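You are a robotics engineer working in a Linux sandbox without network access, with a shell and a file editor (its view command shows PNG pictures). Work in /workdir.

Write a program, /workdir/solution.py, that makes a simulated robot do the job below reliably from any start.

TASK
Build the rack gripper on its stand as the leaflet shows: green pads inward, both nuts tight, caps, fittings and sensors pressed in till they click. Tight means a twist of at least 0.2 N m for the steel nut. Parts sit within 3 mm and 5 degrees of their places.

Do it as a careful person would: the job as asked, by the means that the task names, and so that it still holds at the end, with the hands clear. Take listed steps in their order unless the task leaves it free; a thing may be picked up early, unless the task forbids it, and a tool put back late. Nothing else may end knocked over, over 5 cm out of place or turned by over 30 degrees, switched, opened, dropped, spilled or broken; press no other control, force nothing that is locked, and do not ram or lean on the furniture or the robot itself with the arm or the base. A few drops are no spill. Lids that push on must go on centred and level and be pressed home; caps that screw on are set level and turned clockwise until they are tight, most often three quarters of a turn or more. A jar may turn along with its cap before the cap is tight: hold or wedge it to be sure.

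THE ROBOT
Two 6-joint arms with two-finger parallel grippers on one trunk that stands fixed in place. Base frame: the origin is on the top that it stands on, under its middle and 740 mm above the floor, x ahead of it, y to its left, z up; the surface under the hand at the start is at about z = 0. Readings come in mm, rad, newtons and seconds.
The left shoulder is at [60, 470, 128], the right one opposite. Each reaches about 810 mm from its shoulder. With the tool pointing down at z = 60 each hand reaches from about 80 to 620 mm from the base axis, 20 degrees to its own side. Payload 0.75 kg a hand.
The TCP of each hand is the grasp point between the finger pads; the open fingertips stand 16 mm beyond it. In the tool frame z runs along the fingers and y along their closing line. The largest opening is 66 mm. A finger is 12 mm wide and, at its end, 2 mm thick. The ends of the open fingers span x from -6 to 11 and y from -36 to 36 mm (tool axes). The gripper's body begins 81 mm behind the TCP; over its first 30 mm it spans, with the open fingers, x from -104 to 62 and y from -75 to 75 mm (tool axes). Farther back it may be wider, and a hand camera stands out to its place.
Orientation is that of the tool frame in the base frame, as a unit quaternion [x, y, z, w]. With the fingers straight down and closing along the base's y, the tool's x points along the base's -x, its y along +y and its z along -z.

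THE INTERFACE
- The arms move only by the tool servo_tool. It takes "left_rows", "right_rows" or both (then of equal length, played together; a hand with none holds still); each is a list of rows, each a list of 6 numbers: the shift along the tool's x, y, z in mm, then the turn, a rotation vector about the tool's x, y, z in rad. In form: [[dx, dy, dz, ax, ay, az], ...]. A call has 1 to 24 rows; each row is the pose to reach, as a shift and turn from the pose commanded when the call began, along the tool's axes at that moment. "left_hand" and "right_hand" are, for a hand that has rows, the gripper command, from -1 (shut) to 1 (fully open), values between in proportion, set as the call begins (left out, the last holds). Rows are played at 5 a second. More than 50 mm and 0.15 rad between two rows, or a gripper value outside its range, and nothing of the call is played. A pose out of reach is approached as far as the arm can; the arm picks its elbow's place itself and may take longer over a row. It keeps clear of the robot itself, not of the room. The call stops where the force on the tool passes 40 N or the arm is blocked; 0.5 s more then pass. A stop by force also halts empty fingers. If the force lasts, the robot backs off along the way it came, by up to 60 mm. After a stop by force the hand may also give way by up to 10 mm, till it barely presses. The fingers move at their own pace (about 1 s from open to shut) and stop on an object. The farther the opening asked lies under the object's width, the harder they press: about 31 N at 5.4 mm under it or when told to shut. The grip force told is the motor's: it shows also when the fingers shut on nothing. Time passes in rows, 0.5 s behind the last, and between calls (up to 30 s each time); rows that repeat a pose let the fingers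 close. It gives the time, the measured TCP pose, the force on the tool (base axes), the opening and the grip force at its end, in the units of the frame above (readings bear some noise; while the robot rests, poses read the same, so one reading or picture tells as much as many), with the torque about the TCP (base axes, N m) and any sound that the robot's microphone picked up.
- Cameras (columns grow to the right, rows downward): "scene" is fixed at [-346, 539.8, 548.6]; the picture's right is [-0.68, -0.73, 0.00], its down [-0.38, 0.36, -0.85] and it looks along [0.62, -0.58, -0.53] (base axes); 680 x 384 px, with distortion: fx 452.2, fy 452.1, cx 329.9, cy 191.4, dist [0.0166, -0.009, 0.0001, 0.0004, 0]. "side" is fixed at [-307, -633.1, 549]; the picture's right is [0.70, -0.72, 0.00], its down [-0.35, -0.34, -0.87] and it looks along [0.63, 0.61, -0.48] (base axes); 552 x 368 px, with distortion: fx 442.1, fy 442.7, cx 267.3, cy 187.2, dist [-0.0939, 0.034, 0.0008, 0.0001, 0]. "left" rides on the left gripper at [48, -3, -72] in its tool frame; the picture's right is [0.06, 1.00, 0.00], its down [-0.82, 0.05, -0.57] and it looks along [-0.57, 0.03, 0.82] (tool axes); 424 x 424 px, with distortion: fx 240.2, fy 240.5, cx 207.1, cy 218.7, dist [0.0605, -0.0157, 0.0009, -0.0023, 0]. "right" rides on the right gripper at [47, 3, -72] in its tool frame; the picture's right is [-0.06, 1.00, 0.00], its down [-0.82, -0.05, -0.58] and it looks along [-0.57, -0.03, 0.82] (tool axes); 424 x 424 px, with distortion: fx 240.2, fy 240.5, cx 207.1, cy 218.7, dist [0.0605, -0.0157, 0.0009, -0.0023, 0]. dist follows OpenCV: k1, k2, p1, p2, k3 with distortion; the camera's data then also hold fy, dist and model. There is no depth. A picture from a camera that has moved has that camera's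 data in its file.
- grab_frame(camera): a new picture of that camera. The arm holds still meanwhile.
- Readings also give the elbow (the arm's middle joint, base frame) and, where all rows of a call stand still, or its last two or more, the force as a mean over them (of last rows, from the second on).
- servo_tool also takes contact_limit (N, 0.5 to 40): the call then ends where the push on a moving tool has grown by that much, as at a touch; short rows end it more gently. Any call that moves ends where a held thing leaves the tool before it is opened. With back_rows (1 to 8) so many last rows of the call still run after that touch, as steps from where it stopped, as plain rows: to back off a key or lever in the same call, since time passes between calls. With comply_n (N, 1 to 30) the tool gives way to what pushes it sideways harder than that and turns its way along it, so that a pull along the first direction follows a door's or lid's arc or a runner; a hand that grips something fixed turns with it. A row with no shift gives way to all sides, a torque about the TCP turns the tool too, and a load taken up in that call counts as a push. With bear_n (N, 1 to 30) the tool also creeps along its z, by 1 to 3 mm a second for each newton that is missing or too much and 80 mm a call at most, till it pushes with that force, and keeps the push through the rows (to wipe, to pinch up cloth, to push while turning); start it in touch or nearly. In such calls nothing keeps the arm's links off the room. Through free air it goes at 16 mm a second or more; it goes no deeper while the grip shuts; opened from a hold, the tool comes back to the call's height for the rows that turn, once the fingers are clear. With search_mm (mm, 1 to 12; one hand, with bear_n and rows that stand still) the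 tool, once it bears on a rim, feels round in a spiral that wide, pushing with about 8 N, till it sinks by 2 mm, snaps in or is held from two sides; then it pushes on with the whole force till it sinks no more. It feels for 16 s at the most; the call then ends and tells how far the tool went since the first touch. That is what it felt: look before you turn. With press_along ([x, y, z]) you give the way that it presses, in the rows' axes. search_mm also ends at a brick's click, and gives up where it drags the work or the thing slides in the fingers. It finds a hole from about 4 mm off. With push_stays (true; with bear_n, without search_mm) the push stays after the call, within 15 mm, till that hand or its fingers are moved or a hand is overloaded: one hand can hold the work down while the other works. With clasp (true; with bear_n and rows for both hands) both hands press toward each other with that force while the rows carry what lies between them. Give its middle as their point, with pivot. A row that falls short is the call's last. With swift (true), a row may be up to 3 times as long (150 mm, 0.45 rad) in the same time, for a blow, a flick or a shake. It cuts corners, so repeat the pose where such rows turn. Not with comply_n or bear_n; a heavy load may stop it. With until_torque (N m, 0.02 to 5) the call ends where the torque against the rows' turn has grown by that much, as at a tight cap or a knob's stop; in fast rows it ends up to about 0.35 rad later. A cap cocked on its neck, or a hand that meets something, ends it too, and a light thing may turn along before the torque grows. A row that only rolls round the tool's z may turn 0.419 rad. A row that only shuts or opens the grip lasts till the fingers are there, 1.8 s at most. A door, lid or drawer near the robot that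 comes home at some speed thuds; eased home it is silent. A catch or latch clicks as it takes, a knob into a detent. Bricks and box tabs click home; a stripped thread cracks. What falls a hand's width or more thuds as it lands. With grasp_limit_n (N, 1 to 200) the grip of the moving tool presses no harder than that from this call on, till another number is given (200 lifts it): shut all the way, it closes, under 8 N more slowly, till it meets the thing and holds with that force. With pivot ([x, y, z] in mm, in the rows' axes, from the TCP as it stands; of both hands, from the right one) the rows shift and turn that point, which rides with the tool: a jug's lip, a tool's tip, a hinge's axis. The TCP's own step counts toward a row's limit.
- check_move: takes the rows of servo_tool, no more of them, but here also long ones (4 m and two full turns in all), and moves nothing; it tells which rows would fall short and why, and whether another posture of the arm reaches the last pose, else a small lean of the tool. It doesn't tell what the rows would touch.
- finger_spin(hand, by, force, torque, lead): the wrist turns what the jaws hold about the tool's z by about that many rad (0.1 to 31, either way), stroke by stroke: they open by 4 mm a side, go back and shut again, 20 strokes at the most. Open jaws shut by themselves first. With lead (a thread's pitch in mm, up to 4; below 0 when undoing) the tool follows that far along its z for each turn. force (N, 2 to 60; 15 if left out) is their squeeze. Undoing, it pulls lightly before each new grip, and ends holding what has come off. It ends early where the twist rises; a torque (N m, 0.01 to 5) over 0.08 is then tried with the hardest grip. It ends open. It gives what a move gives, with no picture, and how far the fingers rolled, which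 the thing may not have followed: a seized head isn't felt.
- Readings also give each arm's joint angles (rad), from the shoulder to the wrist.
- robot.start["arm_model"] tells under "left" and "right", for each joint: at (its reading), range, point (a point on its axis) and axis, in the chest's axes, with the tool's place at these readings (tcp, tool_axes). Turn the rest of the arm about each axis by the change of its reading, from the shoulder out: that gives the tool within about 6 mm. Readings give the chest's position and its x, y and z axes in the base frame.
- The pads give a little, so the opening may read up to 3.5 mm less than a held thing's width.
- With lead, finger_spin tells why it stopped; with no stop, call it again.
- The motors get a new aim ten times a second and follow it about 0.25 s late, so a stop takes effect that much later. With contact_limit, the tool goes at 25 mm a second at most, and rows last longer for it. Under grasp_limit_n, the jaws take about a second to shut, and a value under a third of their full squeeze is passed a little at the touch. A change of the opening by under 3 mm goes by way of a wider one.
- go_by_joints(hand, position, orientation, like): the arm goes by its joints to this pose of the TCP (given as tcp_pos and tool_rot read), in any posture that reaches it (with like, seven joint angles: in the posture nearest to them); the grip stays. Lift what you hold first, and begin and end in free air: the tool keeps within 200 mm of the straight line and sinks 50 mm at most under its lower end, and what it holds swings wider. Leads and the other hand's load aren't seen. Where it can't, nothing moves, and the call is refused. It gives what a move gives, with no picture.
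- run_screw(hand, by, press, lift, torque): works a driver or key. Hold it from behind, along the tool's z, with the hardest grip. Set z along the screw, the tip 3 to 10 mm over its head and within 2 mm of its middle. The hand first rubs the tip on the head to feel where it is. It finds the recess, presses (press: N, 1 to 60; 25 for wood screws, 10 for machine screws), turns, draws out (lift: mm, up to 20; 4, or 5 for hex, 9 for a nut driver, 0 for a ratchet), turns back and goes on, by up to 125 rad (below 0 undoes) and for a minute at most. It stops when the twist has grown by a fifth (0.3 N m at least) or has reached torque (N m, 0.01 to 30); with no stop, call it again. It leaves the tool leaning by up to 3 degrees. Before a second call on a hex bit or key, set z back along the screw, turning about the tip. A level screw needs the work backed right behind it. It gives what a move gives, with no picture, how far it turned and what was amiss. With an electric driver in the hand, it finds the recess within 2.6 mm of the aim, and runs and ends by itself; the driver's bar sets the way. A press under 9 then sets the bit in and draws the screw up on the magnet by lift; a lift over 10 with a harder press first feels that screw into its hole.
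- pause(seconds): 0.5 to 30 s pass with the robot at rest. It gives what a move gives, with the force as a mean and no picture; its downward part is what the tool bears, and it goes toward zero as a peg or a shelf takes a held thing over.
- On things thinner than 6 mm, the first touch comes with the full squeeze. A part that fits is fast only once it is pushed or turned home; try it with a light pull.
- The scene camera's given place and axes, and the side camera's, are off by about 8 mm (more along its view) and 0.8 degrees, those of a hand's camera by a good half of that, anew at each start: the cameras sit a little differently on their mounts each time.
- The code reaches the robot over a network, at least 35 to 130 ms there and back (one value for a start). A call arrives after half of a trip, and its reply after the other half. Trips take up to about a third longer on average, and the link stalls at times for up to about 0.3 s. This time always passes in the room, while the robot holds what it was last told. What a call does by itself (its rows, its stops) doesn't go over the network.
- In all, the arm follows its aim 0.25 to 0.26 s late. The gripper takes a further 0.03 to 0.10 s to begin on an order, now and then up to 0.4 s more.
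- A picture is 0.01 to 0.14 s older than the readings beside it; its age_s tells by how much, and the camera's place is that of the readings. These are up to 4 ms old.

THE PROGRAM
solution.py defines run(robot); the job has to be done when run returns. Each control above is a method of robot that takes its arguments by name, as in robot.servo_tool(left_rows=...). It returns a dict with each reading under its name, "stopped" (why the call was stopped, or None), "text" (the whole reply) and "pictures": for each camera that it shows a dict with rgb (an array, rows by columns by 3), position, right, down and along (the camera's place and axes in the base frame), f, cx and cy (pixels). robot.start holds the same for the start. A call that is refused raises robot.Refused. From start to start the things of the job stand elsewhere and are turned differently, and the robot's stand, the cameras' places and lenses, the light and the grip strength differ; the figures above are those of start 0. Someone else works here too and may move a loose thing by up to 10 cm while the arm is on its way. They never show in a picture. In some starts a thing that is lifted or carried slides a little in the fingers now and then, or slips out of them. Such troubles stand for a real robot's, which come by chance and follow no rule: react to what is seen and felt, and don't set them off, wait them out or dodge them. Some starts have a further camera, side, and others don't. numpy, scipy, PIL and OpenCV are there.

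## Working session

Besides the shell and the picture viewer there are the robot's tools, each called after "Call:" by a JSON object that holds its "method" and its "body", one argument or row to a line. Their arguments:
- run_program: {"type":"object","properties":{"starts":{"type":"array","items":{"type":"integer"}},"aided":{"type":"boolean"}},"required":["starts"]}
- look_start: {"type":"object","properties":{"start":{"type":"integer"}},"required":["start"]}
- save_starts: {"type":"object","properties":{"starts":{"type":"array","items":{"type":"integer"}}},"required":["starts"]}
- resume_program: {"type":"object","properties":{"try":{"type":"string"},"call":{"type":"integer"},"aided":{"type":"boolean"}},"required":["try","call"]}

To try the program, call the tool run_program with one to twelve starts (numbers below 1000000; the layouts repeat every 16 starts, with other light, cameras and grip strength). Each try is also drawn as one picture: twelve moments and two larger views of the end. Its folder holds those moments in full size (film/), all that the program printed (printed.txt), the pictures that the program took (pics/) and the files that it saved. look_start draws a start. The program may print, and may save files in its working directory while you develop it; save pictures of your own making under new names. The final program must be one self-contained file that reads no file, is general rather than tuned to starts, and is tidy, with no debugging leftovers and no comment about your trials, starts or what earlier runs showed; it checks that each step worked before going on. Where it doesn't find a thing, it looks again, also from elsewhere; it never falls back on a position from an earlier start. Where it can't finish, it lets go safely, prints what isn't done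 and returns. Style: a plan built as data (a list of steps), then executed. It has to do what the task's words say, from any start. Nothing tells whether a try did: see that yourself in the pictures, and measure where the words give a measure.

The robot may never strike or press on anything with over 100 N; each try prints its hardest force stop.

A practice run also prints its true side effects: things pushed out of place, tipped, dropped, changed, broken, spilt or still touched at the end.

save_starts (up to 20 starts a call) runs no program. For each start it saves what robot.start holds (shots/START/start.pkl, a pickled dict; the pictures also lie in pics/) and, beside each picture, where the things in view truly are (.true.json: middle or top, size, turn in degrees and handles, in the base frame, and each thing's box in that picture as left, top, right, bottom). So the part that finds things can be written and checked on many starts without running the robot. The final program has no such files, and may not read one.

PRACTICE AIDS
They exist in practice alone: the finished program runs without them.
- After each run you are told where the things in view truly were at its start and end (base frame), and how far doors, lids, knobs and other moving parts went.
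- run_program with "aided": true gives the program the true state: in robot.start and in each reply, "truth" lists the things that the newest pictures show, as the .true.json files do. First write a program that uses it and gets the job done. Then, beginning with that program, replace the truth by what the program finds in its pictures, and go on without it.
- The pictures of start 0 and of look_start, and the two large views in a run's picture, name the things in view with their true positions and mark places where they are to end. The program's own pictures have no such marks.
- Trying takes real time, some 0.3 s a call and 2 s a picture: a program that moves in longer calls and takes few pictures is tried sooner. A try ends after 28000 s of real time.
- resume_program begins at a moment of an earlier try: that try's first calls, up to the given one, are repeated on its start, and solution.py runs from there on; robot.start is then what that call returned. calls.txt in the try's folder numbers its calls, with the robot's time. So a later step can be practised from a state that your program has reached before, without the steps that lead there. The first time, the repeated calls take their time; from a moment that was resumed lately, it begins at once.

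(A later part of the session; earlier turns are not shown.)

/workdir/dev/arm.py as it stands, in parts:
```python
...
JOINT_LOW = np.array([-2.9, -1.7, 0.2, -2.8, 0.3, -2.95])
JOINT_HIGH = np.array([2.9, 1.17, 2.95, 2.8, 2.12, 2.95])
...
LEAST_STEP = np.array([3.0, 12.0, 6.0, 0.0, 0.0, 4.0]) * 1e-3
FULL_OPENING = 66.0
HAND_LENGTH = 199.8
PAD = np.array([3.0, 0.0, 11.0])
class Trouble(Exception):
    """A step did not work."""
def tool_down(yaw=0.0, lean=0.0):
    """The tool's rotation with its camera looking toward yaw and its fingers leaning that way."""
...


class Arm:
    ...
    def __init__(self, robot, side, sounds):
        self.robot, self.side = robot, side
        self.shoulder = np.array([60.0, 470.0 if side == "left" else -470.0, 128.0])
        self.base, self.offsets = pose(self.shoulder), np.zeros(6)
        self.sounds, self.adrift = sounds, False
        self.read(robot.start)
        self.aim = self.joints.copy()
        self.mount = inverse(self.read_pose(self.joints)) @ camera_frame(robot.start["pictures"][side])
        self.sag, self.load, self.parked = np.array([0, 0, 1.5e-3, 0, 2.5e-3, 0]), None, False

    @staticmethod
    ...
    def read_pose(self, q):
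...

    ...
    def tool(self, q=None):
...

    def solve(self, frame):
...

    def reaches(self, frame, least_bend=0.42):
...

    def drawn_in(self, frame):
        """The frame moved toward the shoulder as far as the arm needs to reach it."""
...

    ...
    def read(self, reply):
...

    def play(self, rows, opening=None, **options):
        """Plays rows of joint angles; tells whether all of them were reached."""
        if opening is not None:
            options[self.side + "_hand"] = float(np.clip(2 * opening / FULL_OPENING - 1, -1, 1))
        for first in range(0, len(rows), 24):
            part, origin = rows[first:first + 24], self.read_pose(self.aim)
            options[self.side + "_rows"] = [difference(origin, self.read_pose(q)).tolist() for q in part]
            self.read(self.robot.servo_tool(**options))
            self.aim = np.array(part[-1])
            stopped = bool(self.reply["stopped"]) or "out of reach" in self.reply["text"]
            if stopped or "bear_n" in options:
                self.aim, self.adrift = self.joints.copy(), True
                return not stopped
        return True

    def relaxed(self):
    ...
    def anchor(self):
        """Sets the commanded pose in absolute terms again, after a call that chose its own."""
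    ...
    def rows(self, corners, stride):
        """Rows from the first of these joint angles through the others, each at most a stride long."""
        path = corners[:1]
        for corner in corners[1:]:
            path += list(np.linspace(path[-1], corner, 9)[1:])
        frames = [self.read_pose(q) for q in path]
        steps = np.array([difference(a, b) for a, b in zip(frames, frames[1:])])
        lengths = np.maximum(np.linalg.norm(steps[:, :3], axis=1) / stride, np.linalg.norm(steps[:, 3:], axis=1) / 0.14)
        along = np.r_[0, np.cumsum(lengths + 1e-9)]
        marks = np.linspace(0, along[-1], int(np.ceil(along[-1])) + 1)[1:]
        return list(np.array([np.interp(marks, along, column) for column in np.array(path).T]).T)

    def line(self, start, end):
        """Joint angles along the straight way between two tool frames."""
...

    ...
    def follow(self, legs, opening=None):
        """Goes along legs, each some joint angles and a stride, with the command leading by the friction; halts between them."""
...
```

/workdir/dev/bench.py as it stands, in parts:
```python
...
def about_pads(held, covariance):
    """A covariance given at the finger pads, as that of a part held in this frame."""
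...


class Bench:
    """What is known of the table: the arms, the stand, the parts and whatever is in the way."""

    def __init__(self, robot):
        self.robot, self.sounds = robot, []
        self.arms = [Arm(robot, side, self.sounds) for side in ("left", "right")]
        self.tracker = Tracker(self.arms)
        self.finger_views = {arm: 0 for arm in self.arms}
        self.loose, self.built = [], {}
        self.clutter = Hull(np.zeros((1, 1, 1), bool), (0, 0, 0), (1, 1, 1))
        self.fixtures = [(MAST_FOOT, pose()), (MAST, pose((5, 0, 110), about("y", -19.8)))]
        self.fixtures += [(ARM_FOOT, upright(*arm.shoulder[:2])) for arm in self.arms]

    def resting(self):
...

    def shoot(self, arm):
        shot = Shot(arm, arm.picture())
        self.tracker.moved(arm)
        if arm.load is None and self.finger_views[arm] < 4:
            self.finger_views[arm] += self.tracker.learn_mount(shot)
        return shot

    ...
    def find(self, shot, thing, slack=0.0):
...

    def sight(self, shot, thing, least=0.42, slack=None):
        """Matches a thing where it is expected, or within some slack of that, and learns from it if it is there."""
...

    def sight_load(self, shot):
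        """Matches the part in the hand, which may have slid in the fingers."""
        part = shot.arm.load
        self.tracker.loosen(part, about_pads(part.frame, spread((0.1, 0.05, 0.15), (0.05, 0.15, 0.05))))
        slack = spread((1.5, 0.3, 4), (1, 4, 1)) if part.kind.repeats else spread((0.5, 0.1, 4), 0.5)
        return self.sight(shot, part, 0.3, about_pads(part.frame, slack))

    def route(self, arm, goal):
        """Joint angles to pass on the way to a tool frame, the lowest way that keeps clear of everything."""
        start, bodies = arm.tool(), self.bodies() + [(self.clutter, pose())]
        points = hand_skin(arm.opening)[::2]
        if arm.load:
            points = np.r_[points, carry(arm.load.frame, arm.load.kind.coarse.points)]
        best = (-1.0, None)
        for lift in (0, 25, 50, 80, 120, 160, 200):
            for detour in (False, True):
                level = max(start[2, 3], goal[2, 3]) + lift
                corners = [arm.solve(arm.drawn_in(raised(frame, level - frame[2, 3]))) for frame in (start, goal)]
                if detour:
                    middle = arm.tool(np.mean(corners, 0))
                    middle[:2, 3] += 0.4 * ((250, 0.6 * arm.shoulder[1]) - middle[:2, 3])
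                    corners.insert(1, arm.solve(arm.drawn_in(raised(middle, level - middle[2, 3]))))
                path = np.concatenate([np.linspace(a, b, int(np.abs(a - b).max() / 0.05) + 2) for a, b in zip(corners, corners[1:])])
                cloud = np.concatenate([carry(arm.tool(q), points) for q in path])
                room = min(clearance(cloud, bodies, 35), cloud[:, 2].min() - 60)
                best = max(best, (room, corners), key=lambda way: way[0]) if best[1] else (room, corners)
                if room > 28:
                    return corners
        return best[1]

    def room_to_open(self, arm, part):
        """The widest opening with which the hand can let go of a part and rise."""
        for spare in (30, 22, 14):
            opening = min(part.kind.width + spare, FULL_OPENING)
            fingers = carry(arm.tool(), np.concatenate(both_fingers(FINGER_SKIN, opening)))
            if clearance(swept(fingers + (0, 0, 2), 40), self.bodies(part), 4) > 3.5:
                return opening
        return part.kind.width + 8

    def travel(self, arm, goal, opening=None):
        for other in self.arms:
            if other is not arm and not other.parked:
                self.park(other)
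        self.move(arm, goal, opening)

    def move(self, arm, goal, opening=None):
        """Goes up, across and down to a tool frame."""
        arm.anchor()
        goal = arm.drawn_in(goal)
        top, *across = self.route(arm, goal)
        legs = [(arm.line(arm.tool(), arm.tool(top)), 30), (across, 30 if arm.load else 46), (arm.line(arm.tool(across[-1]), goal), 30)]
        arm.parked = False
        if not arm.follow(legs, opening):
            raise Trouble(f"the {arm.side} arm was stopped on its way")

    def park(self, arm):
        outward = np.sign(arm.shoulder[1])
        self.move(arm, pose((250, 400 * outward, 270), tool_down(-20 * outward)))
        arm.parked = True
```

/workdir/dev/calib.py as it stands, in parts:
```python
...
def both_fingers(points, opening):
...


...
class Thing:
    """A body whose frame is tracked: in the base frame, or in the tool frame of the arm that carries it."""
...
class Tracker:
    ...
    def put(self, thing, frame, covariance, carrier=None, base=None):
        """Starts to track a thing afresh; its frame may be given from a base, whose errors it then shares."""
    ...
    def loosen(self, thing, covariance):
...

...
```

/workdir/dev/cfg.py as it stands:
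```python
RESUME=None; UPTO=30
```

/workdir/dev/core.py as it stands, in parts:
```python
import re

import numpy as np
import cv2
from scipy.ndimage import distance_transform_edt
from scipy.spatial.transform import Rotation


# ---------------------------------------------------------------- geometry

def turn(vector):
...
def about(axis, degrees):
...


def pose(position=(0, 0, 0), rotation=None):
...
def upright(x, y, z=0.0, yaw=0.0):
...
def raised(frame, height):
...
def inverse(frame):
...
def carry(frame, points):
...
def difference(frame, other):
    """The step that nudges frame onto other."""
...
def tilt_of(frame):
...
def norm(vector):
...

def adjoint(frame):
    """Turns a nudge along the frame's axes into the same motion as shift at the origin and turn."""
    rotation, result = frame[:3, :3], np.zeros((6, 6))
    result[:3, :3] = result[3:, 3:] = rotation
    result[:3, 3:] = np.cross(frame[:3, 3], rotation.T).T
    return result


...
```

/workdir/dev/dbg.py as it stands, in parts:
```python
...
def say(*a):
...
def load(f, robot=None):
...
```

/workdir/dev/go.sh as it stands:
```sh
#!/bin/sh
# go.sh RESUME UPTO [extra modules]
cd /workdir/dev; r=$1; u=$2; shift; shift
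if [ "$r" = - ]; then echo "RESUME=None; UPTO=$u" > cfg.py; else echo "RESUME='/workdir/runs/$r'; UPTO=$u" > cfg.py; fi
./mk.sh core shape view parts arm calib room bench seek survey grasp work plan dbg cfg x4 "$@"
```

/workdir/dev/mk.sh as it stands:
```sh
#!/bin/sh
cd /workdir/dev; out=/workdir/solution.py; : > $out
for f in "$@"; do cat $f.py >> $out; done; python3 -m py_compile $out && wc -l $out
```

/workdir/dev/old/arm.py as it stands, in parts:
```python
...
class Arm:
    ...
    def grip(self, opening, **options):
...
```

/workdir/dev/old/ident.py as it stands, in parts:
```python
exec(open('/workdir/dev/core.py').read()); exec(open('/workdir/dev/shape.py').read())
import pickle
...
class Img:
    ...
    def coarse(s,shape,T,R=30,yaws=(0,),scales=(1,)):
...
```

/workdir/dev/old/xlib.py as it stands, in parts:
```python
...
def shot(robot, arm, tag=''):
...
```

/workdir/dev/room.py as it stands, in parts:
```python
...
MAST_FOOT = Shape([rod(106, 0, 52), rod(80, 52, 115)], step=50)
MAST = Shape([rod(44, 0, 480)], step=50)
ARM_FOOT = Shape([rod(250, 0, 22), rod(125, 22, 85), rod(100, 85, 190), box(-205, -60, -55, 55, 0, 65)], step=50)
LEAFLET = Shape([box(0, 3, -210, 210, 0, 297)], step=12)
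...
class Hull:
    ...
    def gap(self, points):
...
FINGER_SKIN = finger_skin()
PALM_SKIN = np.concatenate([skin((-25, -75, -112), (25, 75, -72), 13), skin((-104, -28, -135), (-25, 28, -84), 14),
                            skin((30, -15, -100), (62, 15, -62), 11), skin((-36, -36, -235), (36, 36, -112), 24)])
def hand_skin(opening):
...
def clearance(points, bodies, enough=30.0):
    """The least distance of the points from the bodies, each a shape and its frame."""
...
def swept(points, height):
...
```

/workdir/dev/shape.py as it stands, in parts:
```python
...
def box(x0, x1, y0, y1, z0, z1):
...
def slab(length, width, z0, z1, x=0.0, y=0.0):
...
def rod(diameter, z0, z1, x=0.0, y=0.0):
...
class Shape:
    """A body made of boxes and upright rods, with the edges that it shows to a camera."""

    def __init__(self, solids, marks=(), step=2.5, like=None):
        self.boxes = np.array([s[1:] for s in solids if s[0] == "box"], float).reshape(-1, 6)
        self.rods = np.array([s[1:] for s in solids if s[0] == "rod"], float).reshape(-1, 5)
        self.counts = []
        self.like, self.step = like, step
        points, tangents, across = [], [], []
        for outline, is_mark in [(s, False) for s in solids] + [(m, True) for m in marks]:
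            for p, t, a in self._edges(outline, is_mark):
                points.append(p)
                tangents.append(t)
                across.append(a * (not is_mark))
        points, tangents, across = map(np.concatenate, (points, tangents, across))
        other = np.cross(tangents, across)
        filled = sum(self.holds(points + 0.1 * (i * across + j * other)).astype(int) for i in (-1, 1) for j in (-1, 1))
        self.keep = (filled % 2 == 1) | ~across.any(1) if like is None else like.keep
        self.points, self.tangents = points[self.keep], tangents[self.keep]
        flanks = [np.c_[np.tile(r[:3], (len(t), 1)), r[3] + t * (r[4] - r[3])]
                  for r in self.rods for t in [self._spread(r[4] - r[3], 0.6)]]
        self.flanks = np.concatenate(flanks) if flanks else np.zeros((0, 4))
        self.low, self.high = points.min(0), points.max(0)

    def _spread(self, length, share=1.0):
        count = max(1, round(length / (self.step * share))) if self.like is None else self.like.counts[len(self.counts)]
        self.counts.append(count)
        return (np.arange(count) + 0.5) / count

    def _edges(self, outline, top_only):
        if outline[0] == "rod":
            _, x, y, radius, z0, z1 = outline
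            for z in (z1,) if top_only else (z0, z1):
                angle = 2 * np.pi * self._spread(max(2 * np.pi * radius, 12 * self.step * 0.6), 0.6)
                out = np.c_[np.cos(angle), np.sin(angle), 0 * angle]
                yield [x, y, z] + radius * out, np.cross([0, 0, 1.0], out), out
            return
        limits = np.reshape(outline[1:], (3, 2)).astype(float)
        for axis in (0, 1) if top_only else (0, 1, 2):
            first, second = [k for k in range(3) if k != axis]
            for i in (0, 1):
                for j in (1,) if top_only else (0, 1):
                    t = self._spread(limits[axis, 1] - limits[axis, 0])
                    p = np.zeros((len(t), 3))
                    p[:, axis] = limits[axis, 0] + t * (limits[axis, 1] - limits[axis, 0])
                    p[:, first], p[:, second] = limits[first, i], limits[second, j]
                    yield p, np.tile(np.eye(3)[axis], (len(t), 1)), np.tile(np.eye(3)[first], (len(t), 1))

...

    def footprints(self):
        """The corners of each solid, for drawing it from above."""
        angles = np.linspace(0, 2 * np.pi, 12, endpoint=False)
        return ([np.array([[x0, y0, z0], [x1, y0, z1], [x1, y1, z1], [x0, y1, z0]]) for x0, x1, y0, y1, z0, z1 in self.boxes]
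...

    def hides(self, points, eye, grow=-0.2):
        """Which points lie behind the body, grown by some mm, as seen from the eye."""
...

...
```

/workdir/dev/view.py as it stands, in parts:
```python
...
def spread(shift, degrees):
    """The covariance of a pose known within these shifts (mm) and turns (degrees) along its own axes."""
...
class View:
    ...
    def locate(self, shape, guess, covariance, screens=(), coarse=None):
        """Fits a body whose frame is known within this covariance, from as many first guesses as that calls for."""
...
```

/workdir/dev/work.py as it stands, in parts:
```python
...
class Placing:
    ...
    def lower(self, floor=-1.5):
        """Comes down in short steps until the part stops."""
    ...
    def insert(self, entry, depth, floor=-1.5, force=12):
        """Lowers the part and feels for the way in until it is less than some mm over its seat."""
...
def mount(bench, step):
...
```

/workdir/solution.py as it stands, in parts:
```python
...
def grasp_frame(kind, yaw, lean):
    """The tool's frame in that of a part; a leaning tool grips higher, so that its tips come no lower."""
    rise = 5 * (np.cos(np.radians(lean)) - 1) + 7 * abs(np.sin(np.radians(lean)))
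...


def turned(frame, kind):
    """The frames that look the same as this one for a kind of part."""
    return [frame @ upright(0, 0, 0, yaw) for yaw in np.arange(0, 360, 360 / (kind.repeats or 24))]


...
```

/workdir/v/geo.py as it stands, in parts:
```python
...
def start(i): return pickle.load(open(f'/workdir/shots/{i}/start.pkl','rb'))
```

View /workdir/v/o.png

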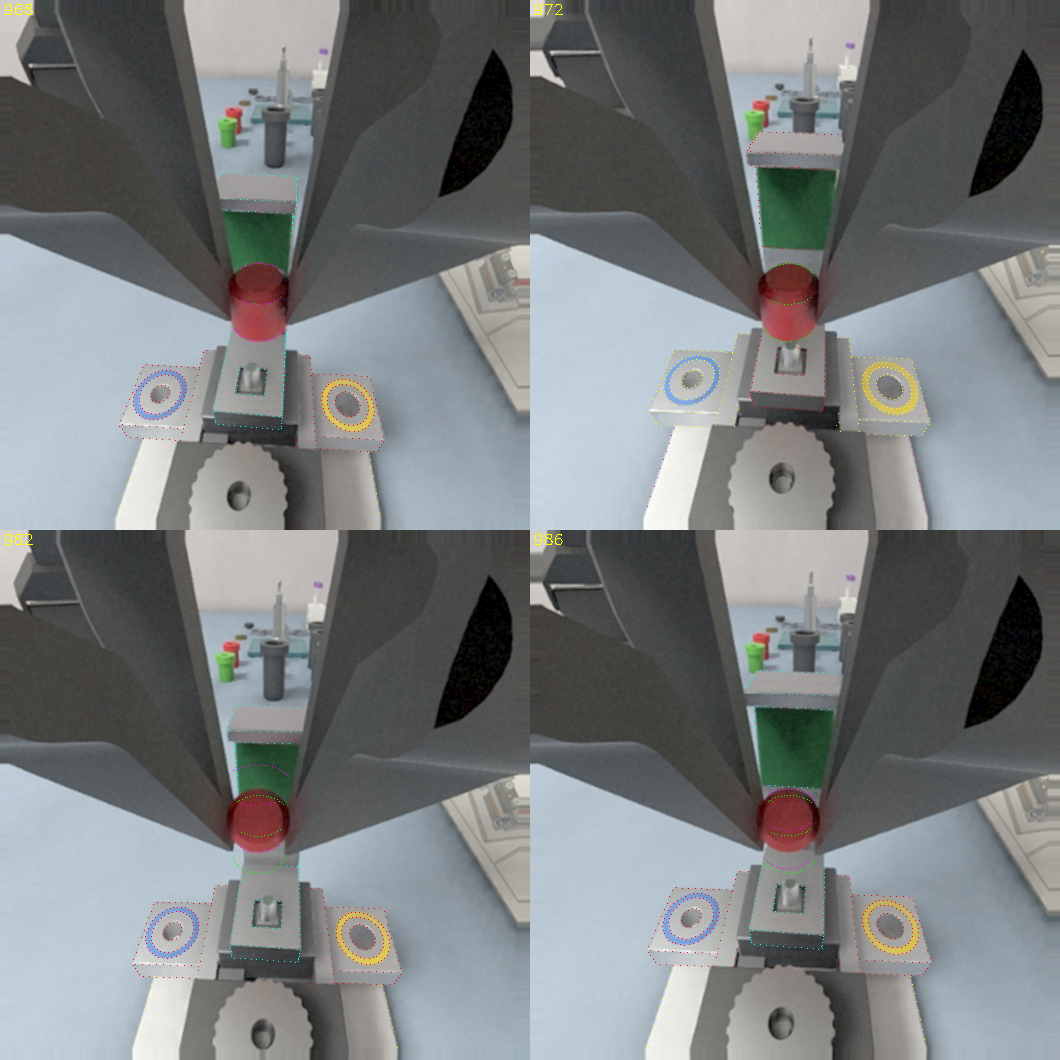

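```bash
cd /workdir/dev; mkdir -p ../old27 && cp *.py *.sh ../old27/
for s in 113 114 117 119 120 121 123 124; do grep -B5 "set down" ../runs/027_start$s/say.txt | grep "lowered" | awk '{printf "%s ", $3}'; done; echo
cat > parts.py <<'E'


# ---------------------------------------------------------------- the parts

BOTH = (-1, 1)
TIPPED = (about("y", 90), about("y", 180))
SIDEWAYS = (about("x", 90), about("x", -90))


class Grip:
    """Where the pads meet a part, how wide it is there, and by which yaw their closing line is off its y axis."""

    def __init__(self, pinch, width, yaw=0):
        self.pinch, self.width, self.yaw = np.array(pinch, float), width, yaw

    def fits(self, opening):
        return -4 < opening - self.width < 2

    def opening(self, spare):
        return min(self.width + spare, FULL_OPENING)


class Kind:
    """A kind of part: its shape, how often it repeats in a full turn (0 if round), its grips and its rests on the table.

    The first grip is the one to mount it with; the first rest is upright and the others follow from the ways it may fall.
    """

    def __init__(self, name, solids, marks=(), repeats=1, grips=(), falls=(), step=2.0):
        self.name, self.repeats, self.grips = name, repeats, grips
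        self.shape, self.coarse = Shape(solids, marks, step), Shape(solids, marks, 2.5 * step)
        self.height = self.shape.high[2]
        self.rests = [pose()] + [self.on_table(rotation) for rotation in falls]

    def on_table(self, rotation):
        """The frame in which the part, turned this way, touches the table around the origin."""
        points = self.shape.points @ rotation.T
        return pose(-np.r_[(points.min(0) + points.max(0))[:2] / 2, points[:, 2].min()], rotation)


STAND = Kind("stand", [slab(200, 120, 4, 14), slab(79.5, 45.4, 14, 34)] + [rod(5.8, 34, 80, 28 * k) for k in BOTH], [], 2, step=3.5)
PLATE = Kind("wrist plate", [slab(84, 50, 0, 10)], [rod(7.2, 0, 10, 28 * k) for k in BOTH], 2,
             [Grip((x, 0, 6.5), 50) for x in (0, 22)], step=2.5)
COVER = Kind("cover", [slab(92, 52, 0, 8)], [rod(7.3, 0, 8, 28 * k) for k in BOTH] + [rod(16, 0, 8)], 2,
             [Grip((x, 0, 6.5), 52) for x in (0, 22)], step=2.5)
HOUSING = Kind("housing",
               [slab(180, 52, 0, 7.8), rod(4.9, 7.8, 15.6)]
               + [s for k in BOTH for s in (box(-90, 90, *sorted((19.1 * k, 26 * k)), 7.8, 18), slab(4.2, 38.2, 7.8, 18, 87.9 * k),
                                            slab(28.4, 11.8, 7.8, 18, 25.5 * k))]
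               + [slab(27.6, 28.8, 0, 12.7, 69.8 * i, 40.4 * j) for i in BOTH for j in BOTH],
               [rod(7.4, 0, 18, 28 * k) for k in BOTH]
               + [rod(d, 0, 12.7, 70 * i, 42 * j) for i in BOTH for j in BOTH for d in (22.8, 18.1, 10.8 if j > 0 else 7.9)],
               1, [Grip((0, 0, 11), 52)], step=3.0)
JAW = Kind("jaw", [box(26.5, 58.5, -18.5, 18.5, 0, 21.5), box(-58.5, 26.5, 8.5, 18.5, 0, 9.5),
                   slab(10, 10, 21.5, 30.5, 36.5), rod(6, 30.5, 39.5, 36.5)], [], 1,
           [Grip((33, 0, 19), 37), Grip((42.5, 0, 17), 32, 90), Grip((5, 13.5, 6.5), 10)], SIDEWAYS)
FINGER = Kind("finger", [box(-20.5, 20.5, -12, 12, 0, 10), box(14, 20.5, -12, 12, 10, 75.5), box(3.5, 20.5, -12, 12, 75.5, 79),
                         box(9.7, 14, -11.4, 11.4, 45.7, 75.5)], [slab(10.6, 10.6, 0, 10, -8.5)], 1,
              [Grip((-7, 0, 6.5), 24), Grip((15, 0, 55), 24), Grip((12, 0, 75), 17, 90)],
              (about("y", 90), about("y", -109.2), *SIDEWAYS))
PINION = Kind("pinion", [rod(14, 0, 19.8)], [rod(14, 0, 10), rod(12, 0, 21), rod(5.5, 0, 0)], 0,
              [Grip((0, 0, 17.5), 14), Grip((0, 0, 10), 14)], TIPPED, 1.5)
NUT = Kind("nut", [rod(12, 0, 3.5), rod(27.1, 3.5, 16)], [rod(6.6, 0, 16)] * 4, 0, [Grip((0, 0, 9), 27)], TIPPED)
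CAP = Kind("cap", [rod(16, 0, 15.4)], [rod(7, 0, 0)], 0, [Grip((0, 0, 10), 16), Grip((0, 0, 7.5), 16)], TIPPED, 1.5)
FITTING = Kind("fitting", [rod(6.6, 0, 8.5), rod(17.1, 8.5, 20.8), rod(15.2, 20.8, 28)], [rod(6.1, 0, 28)], 0,
               [Grip((0, 0, 18.5), 17), Grip((0, 0, 14), 17)], TIPPED, 1.5)
SENSOR = Kind("sensor", [rod(9.6, 0, 11), rod(17, 11, 15), rod(12.9, 15, 39.7)], [rod(12.9, 0, 33)], 0,
              [Grip((0, 0, 24), 13)], [about("y", 95)], 1.5)
E
python3 - <<'E'
import re
s=open('arm.py').read()
s=s.replace('''FULL_OPENING = 66.0
''','')
s=s.replace('''        self.sag, self.load, self.parked = np.array([0, 0, 1.5e-3, 0, 2.5e-3, 0]), None, False
''','''        self.sag, self.parked = np.array([0, 0, 1.5e-3, 0, 2.5e-3, 0]), False
        self.load = self.grip = None
''')
s=s.replace('''    def play(self, rows, opening=None, **options):
        """Plays rows of joint angles; tells whether all of them were reached."""
        if opening is not None:
            options[self.side + "_hand"] = float(np.clip(2 * opening / FULL_OPENING - 1, -1, 1))
        for first in range(0, len(rows), 24):
            part, origin = rows[first:first + 24], self.read_pose(self.aim)
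            options[self.side + "_rows"] = [difference(origin, self.read_pose(q)).tolist() for q in part]
            self.read(self.robot.servo_tool(**options))
            self.aim = np.array(part[-1])
            stopped = bool(self.reply["stopped"]) or "out of reach" in self.reply["text"]
            if stopped or "bear_n" in options:
                self.aim, self.adrift = self.joints.copy(), True
                return not stopped
        return True
''','''    def as_steps(self, rows):
        origin = self.read_pose(self.aim)
        return {self.side + "_rows": [difference(origin, self.read_pose(q)).tolist() for q in rows]}

    def allows(self, corners):
        """Asks the robot whether the arm can go through these joint angles without meeting it or a joint's end."""
        rows = self.rows([self.aim] + corners, 40)
        rows = [rows[k] for k in np.linspace(len(rows) - 1, 0, min(len(rows), 24)).astype(int)[::-1]]
        try:
            text = self.robot.check_move(**self.as_steps(rows))["text"]
        except self.robot.Refused:
            return True
        if "fall short" in text: say('   BARRED', self.side, self.tool(corners[-1])[:3, 3], text[:300])
        return "fall short" not in text

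    def holds_load(self):
        return self.grip.fits(self.opening)

    def play(self, rows, opening=None, **options):
        """Plays rows of joint angles; tells whether all of them were reached."""
        if opening is not None:
            options[self.side + "_hand"] = float(np.clip(2 * opening / FULL_OPENING - 1, -1, 1))
        for first in range(0, len(rows), 24):
            self.read(self.robot.servo_tool(**self.as_steps(rows[first:first + 24]), **options))
            self.aim = np.array(rows[first:first + 24][-1])
            stopped = bool(self.reply["stopped"]) or "out of reach" in self.reply["text"]
            if stopped or "bear_n" in options:
                self.aim, self.adrift = self.joints.copy(), True
            if self.load and not self.holds_load():
                raise Trouble(f"the {self.load.kind.name} slipped out of the hand")
            if stopped:
                return False
        return True
''')
s=s.replace('''            path += list(np.linspace(path[-1], corner, 9)[1:])
''','''            path += list(np.linspace(path[-1], np.clip(corner, JOINT_LOW - 0.04, JOINT_HIGH + 0.04), 9)[1:])
''')
open('arm.py','w').write(s)
s=open('core.py').read()
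s=s.replace('''from scipy.spatial.transform import Rotation

''','''from scipy.spatial.transform import Rotation

FULL_OPENING = 66.0

''').replace('import re\n','import re\nfrom functools import cache\n')
open('core.py','w').write(s)
E
python3 - <<'E'
import pickle,glob
d=pickle.load(open('/workdir/shots/0/start.pkl','rb'))
for j in d['arm_model']['left']['joints'] if 'joints' in d['arm_model']['left'] else d['arm_model']['left'].items(): print(j)
E
```

```text
0.8 0.2 0.1 -0.8 -0.5 -0.3 1.0 -2.8 -0.5 0.3 -1.0 0.3 -1.2 1.2 0.4 -2.5 -0.5 -1.4 -0.1 -2.5 0.5 -2.9 0.3 -1.5 19.6 
('at', [0.88855, 0.20385, 0.0, 1.34635, -0.00017, 1.60518, 0.88698])
('range', [[-3.05433, 3.05433], [-1.81514, 1.22173], [0.0, 0.0], [0.03491, 3.10669], [-3.05433, 3.05433], [-1.8326, 2.19911], [-3.05433, 3.05433]])
('point', [[60.0, 470.0, -48.0], [60.0, 470.0, 0.0], [60.0, 470.0, 0.0], [135.1, 377.6, 281.8], [261.1, 222.4, 285.9], [324.2, 144.8, 288.0], [323.3, 145.9, 183.2]])
('axis', [[0.0, 0.0, -1.0], [0.7762, 0.6305, 0.0], [0.0, 0.0, 0.0], [0.7762, 0.6305, 0.0], [-0.6304, 0.776, -0.0206], [0.7762, 0.6305, 0.0003], [0.0085, -0.0108, 0.9999]])
('slides', [False, False, False, False, False, False, False])
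('tcp', [322.6, 146.9, 88.2])
('tool_axes', [[-1.0, 0.0007, 0.0077], [0.0008, 0.9999, 0.0108], [-0.0077, 0.0108, -0.9999]])
```

```bash
cd /workdir/dev; cat > grasp.py <<'E'


# ---------------------------------------------------------------- choosing a grasp

MOUNTING_LEANS = {NUT: (0,), CAP: (0, 20, -20, 25, -25), SENSOR: (0, 10, -10, 20, -20, 30, -30)}
USUAL_LEANS = (0, 10, -10, 20, -20)
ANY_LEANS = (*range(-140, 141, 10), -135, -45, 45, 135)
RELAY_COST = {SENSOR: 7, FITTING: 4, FINGER: 3}


@cache
def finger_skins(*openings):
    return np.concatenate([side for opening in openings for side in both_fingers(FINGER_SKIN, opening)])


def grasp_frame(kind, grip, yaw, lean):
    """The tool's frame in that of a part; a leaning tool grips higher, so that its tips come no lower."""
    rise = 5 * (np.cos(np.radians(lean)) - 1) + 7 * abs(np.sin(np.radians(lean)))
    pad = PAD * (0, 1, 1) if kind is NUT else PAD
    return pose(grip.pinch + (0, 0, rise), tool_down(grip.yaw + yaw, lean)) @ pose(-pad)


@cache
def grasps(kind, mounting):
    """The grips and tool frames with which a part can be mounted, or only be carried."""
    grips = kind.grips[:1] if mounting else kind.grips
    leans = MOUNTING_LEANS.get(kind, USUAL_LEANS) if mounting else ANY_LEANS
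    yaws = (0, 180) if kind.repeats == 1 and not (mounting and kind is FINGER) else (0,)
    return [(grip, frame) for grip in grips for yaw in yaws for lean in leans for frame in [grasp_frame(kind, grip, yaw, lean)]
            if kind.shape.gap(carry(frame, PALM_SKIN)).min() > 7 and kind.shape.gap(carry(frame, finger_skins(grip.width + 3))).min() > 0.4]


def turned(frame, kind):
    """The frames that look the same as this one for a kind of part."""
    return [frame @ upright(0, 0, 0, yaw) for yaw in np.arange(0, 360, 360 / (kind.repeats or 24))]


def tips_height(tool):
    return carry(tool, [(-2, 0, 16.3), (10, 0, 16.3)])[:, 2].min()


def strain(arm, tool, rise):
    """A cost of the arm's posture at a tool frame and so many mm above it; infinite if it cannot work there."""
    if tool[2, 2] > -0.42 or abs(tool[2, 1]) > 0.15 or not (arm.reaches(tool) and arm.reaches(raised(tool, rise))):
        return np.inf
    q, lean = arm.solve(raised(tool, rise)), 180 - tilt_of(tool)
    return (lean / 17) ** 2 + 12 * max(0.95 - q[2], 0) + 4 * max(abs(q[5]) - 2.5, 0) + 4 * max(0.6 - q[4], 0)


class Transfer:
    """A way to carry a part: the arm, its grip, its tool in the part's frame, and the frames of the part at both ends."""

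    def __init__(self, cost, arm, part, grip, grasp, turn_at_start, end):
        self.cost, self.arm, self.part, self.grip, self.grasp = cost, arm, part, grip, grasp
        self.turn_at_start, self.end = turn_at_start, end

    def over_part(self, height):
        return raised(self.part.frame @ self.turn_at_start @ self.grasp, height)

    def lookout(self):
        return self.over_part(40) @ pose((0, 0, -40))


class Handling:
    """Works out how a part can be handled among everything else."""

    def __init__(self, bench, part):
        self.bench, self.part, self.kind, self.bodies = bench, part, part.kind, bench.bodies(part)

    def crowding(self, arm, tool, rise, grip, spare):
        """A cost of what is near the hand, open or shut, at a tool frame and above it; infinite if it has no room."""
        fingers = finger_skins(grip.width - 1, grip.opening(spare))
        tips, cloud = carry(tool, fingers[fingers[:, 2] > 0]), carry(tool, np.r_[fingers[fingers[:, 2] <= 0], PALM_SKIN])
        if tips[:, 2].min() < -2.5 or cloud[:, 2].min() < 5 or clearance(cloud, self.bodies, 2) < 2:
            return np.inf
        low, cloud = cloud[:, 2].min(), swept(cloud, rise + 35)
        at_tips, at_hand = clearance(swept(tips, rise), self.bodies, 8), clearance(cloud, self.bodies, min(low, 16))
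        if at_tips < 0.8 or at_hand < 2:
            return np.inf
        eye, pad = carry(raised(tool, 10), arm.mount[:3, 3]), carry(tool, [PAD, PAD / 3])
        hidden = any(shape.hides(carry(inverse(frame), pad), carry(inverse(frame), eye), 4).any()
                     for shape, frame in self.bodies if shape is FINGER.shape)
        shunned = clearance(cloud, self.bench.trunk + [(self.bench.clutter, pose())], 22)
        return 4 * hidden + 2 / at_tips + 12 / at_hand + 0.3 * (22 - shunned)

    def cheapest(self, arm, options, rise, grip, spare):
        """The cost and the best of some options, each a cost of its own, a tool frame and a frame of the part."""
        best = (np.inf, None, None)
        for cost, tool, frame in sorted(((cost + strain(arm, tool, rise), tool, frame) for cost, tool, frame in options), key=first):
            if cost + 1 >= best[0] - 1e-6:
                break
            best = min(best, (cost + self.crowding(arm, tool, rise, grip, spare), tool, frame), key=first)
        return best

    def ends(self, frames):
        return [(cost, same) for cost, frame in frames for same in turned(frame, self.kind)]

    def transfers(self, ends, rise, mounting, origin=None):
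        """The ways to carry the part to one of these frames, each given with a cost; the best way comes first."""
        origin, ways = self.part.frame if origin is None else origin, []
        starts, ends = turned(origin, self.kind), self.ends(ends)
        for arm in self.bench.arms:
            for grip, grasp in grasps(self.kind, mounting):
                lifts = [max(1 - tips_height(start @ grasp), 0) for start in starts]
                options = [(0, raised(start @ grasp, lift), start) for start, lift in zip(starts, lifts) if lift < 3.5]
                cost, tool, start = self.cheapest(arm, options, 15, grip, 16)
                if cost < np.inf:
                    held = inverse(start) @ tool
                    more, _, end = self.cheapest(arm, [(more, end @ held, end) for more, end in ends], rise, grip, 8)
                    ways.append(Transfer(cost + more + 0.2 * arm.parked, arm, self.part, grip, held, inverse(origin) @ start, end))
        return sorted((way for way in ways if way.cost < np.inf), key=lambda way: way.cost)

    def spots(self, rest, count=6):
        """Frames on the table between the arms at which the part has room in a rest, the best first."""
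        bodies = self.bodies + [(self.bench.clutter, pose())]
        size = np.linalg.norm(carry(rest, self.kind.shape.points)[:, :2], axis=1).max()
        spots = [(x, y) for x in range(110, 480, 20) for y in range(-200, 201, 20)]
        rooms = [clearance(np.array([[x, y, z] for z in (5, 30, 60, 90)]), bodies, size + 55) - size for x, y in spots]
        merits = [room - 0.3 * max(max(np.hypot(*(spot - arm.shoulder[:2])) for arm in self.bench.arms) - 530, 0)
                  for spot, room in zip(spots, rooms)]
        chosen = []
        for index in np.argsort(merits)[::-1]:
            if rooms[index] > 14 and len(chosen) < count and all(norm(np.subtract(spots[index], spot)) > 45 for spot in chosen):
                chosen.append(spots[index])
        repeats = self.kind.repeats if tilt_of(rest) < 1 or tilt_of(rest) > 179 else 1
        return [(0, upright(x, y, 0, yaw) @ rest) for x, y in chosen for yaw in (range(0, 360 // repeats, 45) if repeats else (0,))]

    def stops(self, spots, ends, rise, mounting):
        """Those of some spots from which the part can be carried on to one of these ends, each with the cost of that."""
        stops = [(way.cost + RELAY_COST.get(self.kind, 2), spot) for _, spot in spots for way in self.transfers(ends, rise, mounting, spot)[:1]]
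        return sorted(stops, key=first)[:12]

    def relays(self, ends, rise):
        """The ways to stand the part on a spot from which it can be mounted, or else to lay it ready for being stood up."""
        stops = self.stops(self.spots(pose()), ends, rise, True)
        ways, tilt = self.transfers(stops, 15, False), tilt_of(self.part.frame)
        if tilt > 45:
            lying = self.kind.rests[1] if tilt > 150 else self.kind.on_table(self.part.frame[:3, :3])
            if not any(way.cost < stops[0][0] + 24 for way in ways):
                ways += self.transfers(self.stops(self.spots(lying, 3), stops[:3], 15, False), 15, False)
        return ways


def first_permitted(bench, ways):
    """The best of some ways that the robot's own body does not bar."""
    for way in sorted(ways, key=lambda way: way.cost)[:30]:
        if bench.permits(way.arm, way.lookout(), way.over_part(0)):
            return way
    return None
E
python3 - <<'E'
s=open('core.py').read()
s=s.replace('from functools import cache\n','from collections import Counter\nfrom functools import cache\nfrom itertools import chain, islice\n')
s=s.replace('''def adjoint(frame):''','''def first(items):
    return items[0]


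def adjoint(frame):''')
open('core.py','w').write(s)
s=open('arm.py').read()
s=s.replace('''        for first in range(0, len(rows), 24):
            self.read(self.robot.servo_tool(**self.as_steps(rows[first:first + 24]), **options))
            self.aim = np.array(rows[first:first + 24][-1])
''','''        for batch in (rows[k:k + 24] for k in range(0, len(rows), 24)):
            self.read(self.robot.servo_tool(**self.as_steps(batch), **options))
            self.aim = np.array(batch[-1])
''')
open('arm.py','w').write(s)
s=open('shape.py').read()
s=s.replace('first, second = [k','one, two = [k').replace('p[:, first], p[:, second] = limits[first, i], limits[second, j]','p[:, one], p[:, two] = limits[one, i], limits[two, j]').replace('np.eye(3)[first]','np.eye(3)[one]')
a=s.index('    def footprints'); b=s.index('    def hides')
s=s[:a]+'''    def corners(self):
        """The corners of each solid."""
        angles = np.linspace(0, 2 * np.pi, 12, endpoint=False)
        return ([[(x, y, z) for x in limits[:2] for y in limits[2:4] for z in limits[4:]] for limits in self.boxes]
                + [[(x + r * np.cos(a), y + r * np.sin(a), z) for a in angles for z in ends] for x, y, r, *ends in self.rods])

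'''+s[b:]
s=s.replace('''    def __init__(self, solids, marks=(), step=2.5, like=None):''','''    def __init__(self, solids, marks=(), step=2.5):''').replace('''        self.counts = []
        self.like, self.step = like, step
''','''        self.step = step
''').replace('''        self.keep = (filled % 2 == 1) | ~across.any(1) if like is None else like.keep
        self.points, self.tangents = points[self.keep], tangents[self.keep]''','''        keep = (filled % 2 == 1) | ~across.any(1)
        self.points, self.tangents = points[keep], tangents[keep]''').replace('''        count = max(1, round(length / (self.step * share))) if self.like is None else self.like.counts[len(self.counts)]
        self.counts.append(count)
''','''        count = max(1, round(length / (self.step * share)))
''')
open('shape.py','w').write(s)
s=open('room.py').read()
s=s.replace('rod(250, 0, 22)','rod(226, 0, 22)')
open('room.py','w').write(s)

s=open('bench.py').read()
s=s.replace('''class Bench:''','''def on_table(frame, covariance):
    """A covariance given along the table's axes, as that of a part that rests in this frame."""
    moves = adjoint(pose(rotation=frame[:3, :3].T))
    return moves @ covariance @ moves.T


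class Bench:''')
s=s.replace('''        self.loose, self.built = [], {}
''','''        self.loose, self.lost, self.built, self.done = [], [], {}, []
''')
s=s.replace('''        self.fixtures = [(MAST_FOOT, pose()), (MAST, pose((5, 0, 110), about("y", -19.8)))]
        self.fixtures += [(ARM_FOOT, upright(*arm.shoulder[:2])) for arm in self.arms]
''','''        self.trunk = [(MAST_FOOT, pose()), (MAST, pose((5, 0, 110), about("y", -19.8)))]
        self.trunk += [(ARM_FOOT, upright(*arm.shoulder[:2])) for arm in self.arms]
        self.fixtures = list(self.trunk)
''')
s=s.replace('''    def shoot(self, arm):''','''    def add(self, kind, frame):
        """Starts to track a loose part that was found near a frame."""
        self.loose.append(Thing(kind))
        self.tracker.put(self.loose[-1], frame, on_table(frame, spread((5, 5, 0.2), (0.05, 0.05, 5))))
        return self.loose[-1]

    def lose(self, part, place):
        """Notes that a part has to be looked for around a place."""
        self.loose.remove(part)
        self.lost.append((part.kind, place))

    def shoot(self, arm):''')
a=s.index('    def sight_load'); b=s.index('    def room_to_open')
s=s[:a]+'''    def sight_load(self, shot):
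        """Matches the part in the hand, which may have slid or swivelled in the fingers."""
        arm, part = shot.arm, shot.arm.load
        self.tracker.loosen(part, about_pads(part.frame, spread((0.1, 0.05, 0.15), (0.05, 0.15, 0.05))))
        score = self.find(shot, part).score
        if score < 0.4:
            swivels = [pose(PAD, about("y", angle)) @ pose(-PAD) @ part.frame for angle in range(-84, 85, 12)]
            match = max((shot.locate(part.kind.shape, inverse(arm.mount) @ held, about_pads(held, spread((3, 0.4, 3), (0.5, 5, 0.5))),
                                     (), part.kind.coarse) for held in swivels), key=lambda match: match.score * match.count ** 0.5)
            say('   swivel', score, match.score, match.count, difference(pose(PAD), arm.mount @ match.frame @ inverse(part.frame) @ pose(PAD)) * (1, 1, 1, 57, 57, 57))
            if match.score > max(score + 0.15, 0.42):
                held = arm.mount @ match.frame
                self.tracker.put(part, held, about_pads(held, spread((1, 0.3, 1), (0.5, 3, 0.5))), carrier=arm)
        slack = spread((1.5, 0.3, 4), (1, 4, 1)) if part.kind.repeats else spread((0.5, 0.1, 4), 0.5)
        return self.sight(shot, part, 0.24, about_pads(part.frame, slack))

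    def routes(self, arm, goal):
        """Ways up, across and down to a tool frame, as legs: the lowest that keep clear of everything, then the others."""
        start, goal, bodies = arm.tool(), arm.drawn_in(goal), self.bodies() + [(self.clutter, pose())]
        points, tight = hand_skin(arm.opening)[::2], []
        if arm.load:
            points = np.r_[points, carry(arm.load.frame, arm.load.kind.coarse.points)]
        for lift in (0, 25, 50, 80, 120, 160, 200):
            for detour in (False, True):
                level = max(start[2, 3], goal[2, 3]) + lift
                corners = [arm.solve(arm.drawn_in(raised(frame, level - frame[2, 3]))) for frame in (start, goal)]
                if detour:
                    middle = arm.tool(np.mean(corners, 0))
                    middle[:2, 3] += 0.4 * ((250, 0.6 * arm.shoulder[1]) - middle[:2, 3])
                    corners.insert(1, arm.solve(arm.drawn_in(raised(middle, level - middle[2, 3]))))
                path = np.concatenate([np.linspace(a, b, int(np.abs(a - b).max() / 0.05) + 2) for a, b in zip(corners, corners[1:])])
                cloud = np.concatenate([carry(arm.tool(q), points) for q in path])
                room = min(clearance(cloud, bodies, 35), cloud[:, 2].min() - 60)
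                legs = [(arm.line(start, arm.tool(corners[0])), 30), (corners[1:], 30 if arm.load else 46),
                        (arm.line(arm.tool(corners[-1]), goal), 30)]
                if room > 28:
                    yield legs
                else:
                    tight.append((-room, legs))
        yield from (legs for _, legs in sorted(tight, key=first))

    def route(self, arm, goal, beyond=()):
        """The first route that the robot allows, with some joint angles beyond its end, or None."""
        arm.anchor()
        return next((legs for legs in islice(self.routes(arm, goal), 4)
                     if arm.allows([q for corners, _ in legs for q in corners] + list(beyond))), None)

    def permits(self, arm, goal, target):
        self.make_way(arm)
        return self.route(arm, goal, arm.line(goal, target)) is not None

'''+s[b:]
a=s.index('    def room_to_open'); 
s=s[:a]+'''    def room_to_open(self, arm, part):
        """The widest opening with which the hand can let go of a part and rise."""
        for spare in (30, 22, 14):
            fingers = carry(arm.tool(), np.concatenate(both_fingers(FINGER_SKIN, arm.grip.opening(spare))))
            if clearance(swept(fingers + (0, 0, 2), 40), self.bodies(part), 4) > 3.5:
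                return arm.grip.opening(spare)
        return arm.grip.opening(8)

    def make_way(self, arm):
        for other in self.arms:
            if other is not arm and not other.parked:
                self.park(other)

    def travel(self, arm, goal, opening=None):
        self.make_way(arm)
        self.move(arm, goal, opening)

    def move(self, arm, goal, opening=None):
        legs = self.route(arm, goal) or next(self.routes(arm, goal))
        arm.parked = False
        if not arm.follow(legs, opening):
            raise Trouble(f"the {arm.side} arm was stopped on its way")

    def park(self, arm):
        outward = np.sign(arm.shoulder[1])
        self.move(arm, pose((250, 400 * outward, 270), tool_down(-20 * outward)))
        arm.parked = True
'''
open('bench.py','w').write(s)
E
```

```text
(no output)
```

```bash
cd /workdir; ls; ls dev; wc -l dev/*.py; cat go.sh
```

```text
__pycache__
dev
old27
pics
runs
shots
solution.py
start0
v
arm.py
bench.py
brief.sh
calib.py
cfg.py
core.py
crop.py
dbg.py
env.py
fake.py
go.sh
grasp.py
id2.py
lint.py
mem.py
mk.sh
off.py
old
parts.py
plan.py
room.py
seek.py
sh.sh
shape.py
survey.py
sv.py
t1.py
t10.py
t11.py
t12.py
t3.py
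t4.py
t5.py
t6.py
t7.py
t8.py
t9.py
view.py
work.py
x3.py
x4.py
x5.py
x6.py
   231 dev/arm.py
   167 dev/bench.py
   144 dev/calib.py
     1 dev/cfg.py
    93 dev/core.py
    11 dev/crop.py
    65 dev/dbg.py
    38 dev/env.py
    14 dev/fake.py
   149 dev/grasp.py
    44 dev/id2.py
    11 dev/lint.py
     9 dev/mem.py
    10 dev/off.py
    68 dev/parts.py
    81 dev/plan.py
    63 dev/room.py
   147 dev/seek.py
   102 dev/shape.py
    87 dev/survey.py
    16 dev/sv.py
    14 dev/t1.py
    21 dev/t10.py
     5 dev/t11.py
    19 dev/t12.py
     4 dev/t3.py
    13 dev/t4.py
    19 dev/t5.py
     9 dev/t6.py
    25 dev/t7.py
     3 dev/t8.py
    19 dev/t9.py
   163 dev/view.py
   323 dev/work.py
    16 dev/x3.py
     7 dev/x4.py
     8 dev/x5.py
     4 dev/x6.py
  2223 totalcat: go.sh: No such file or directory
```

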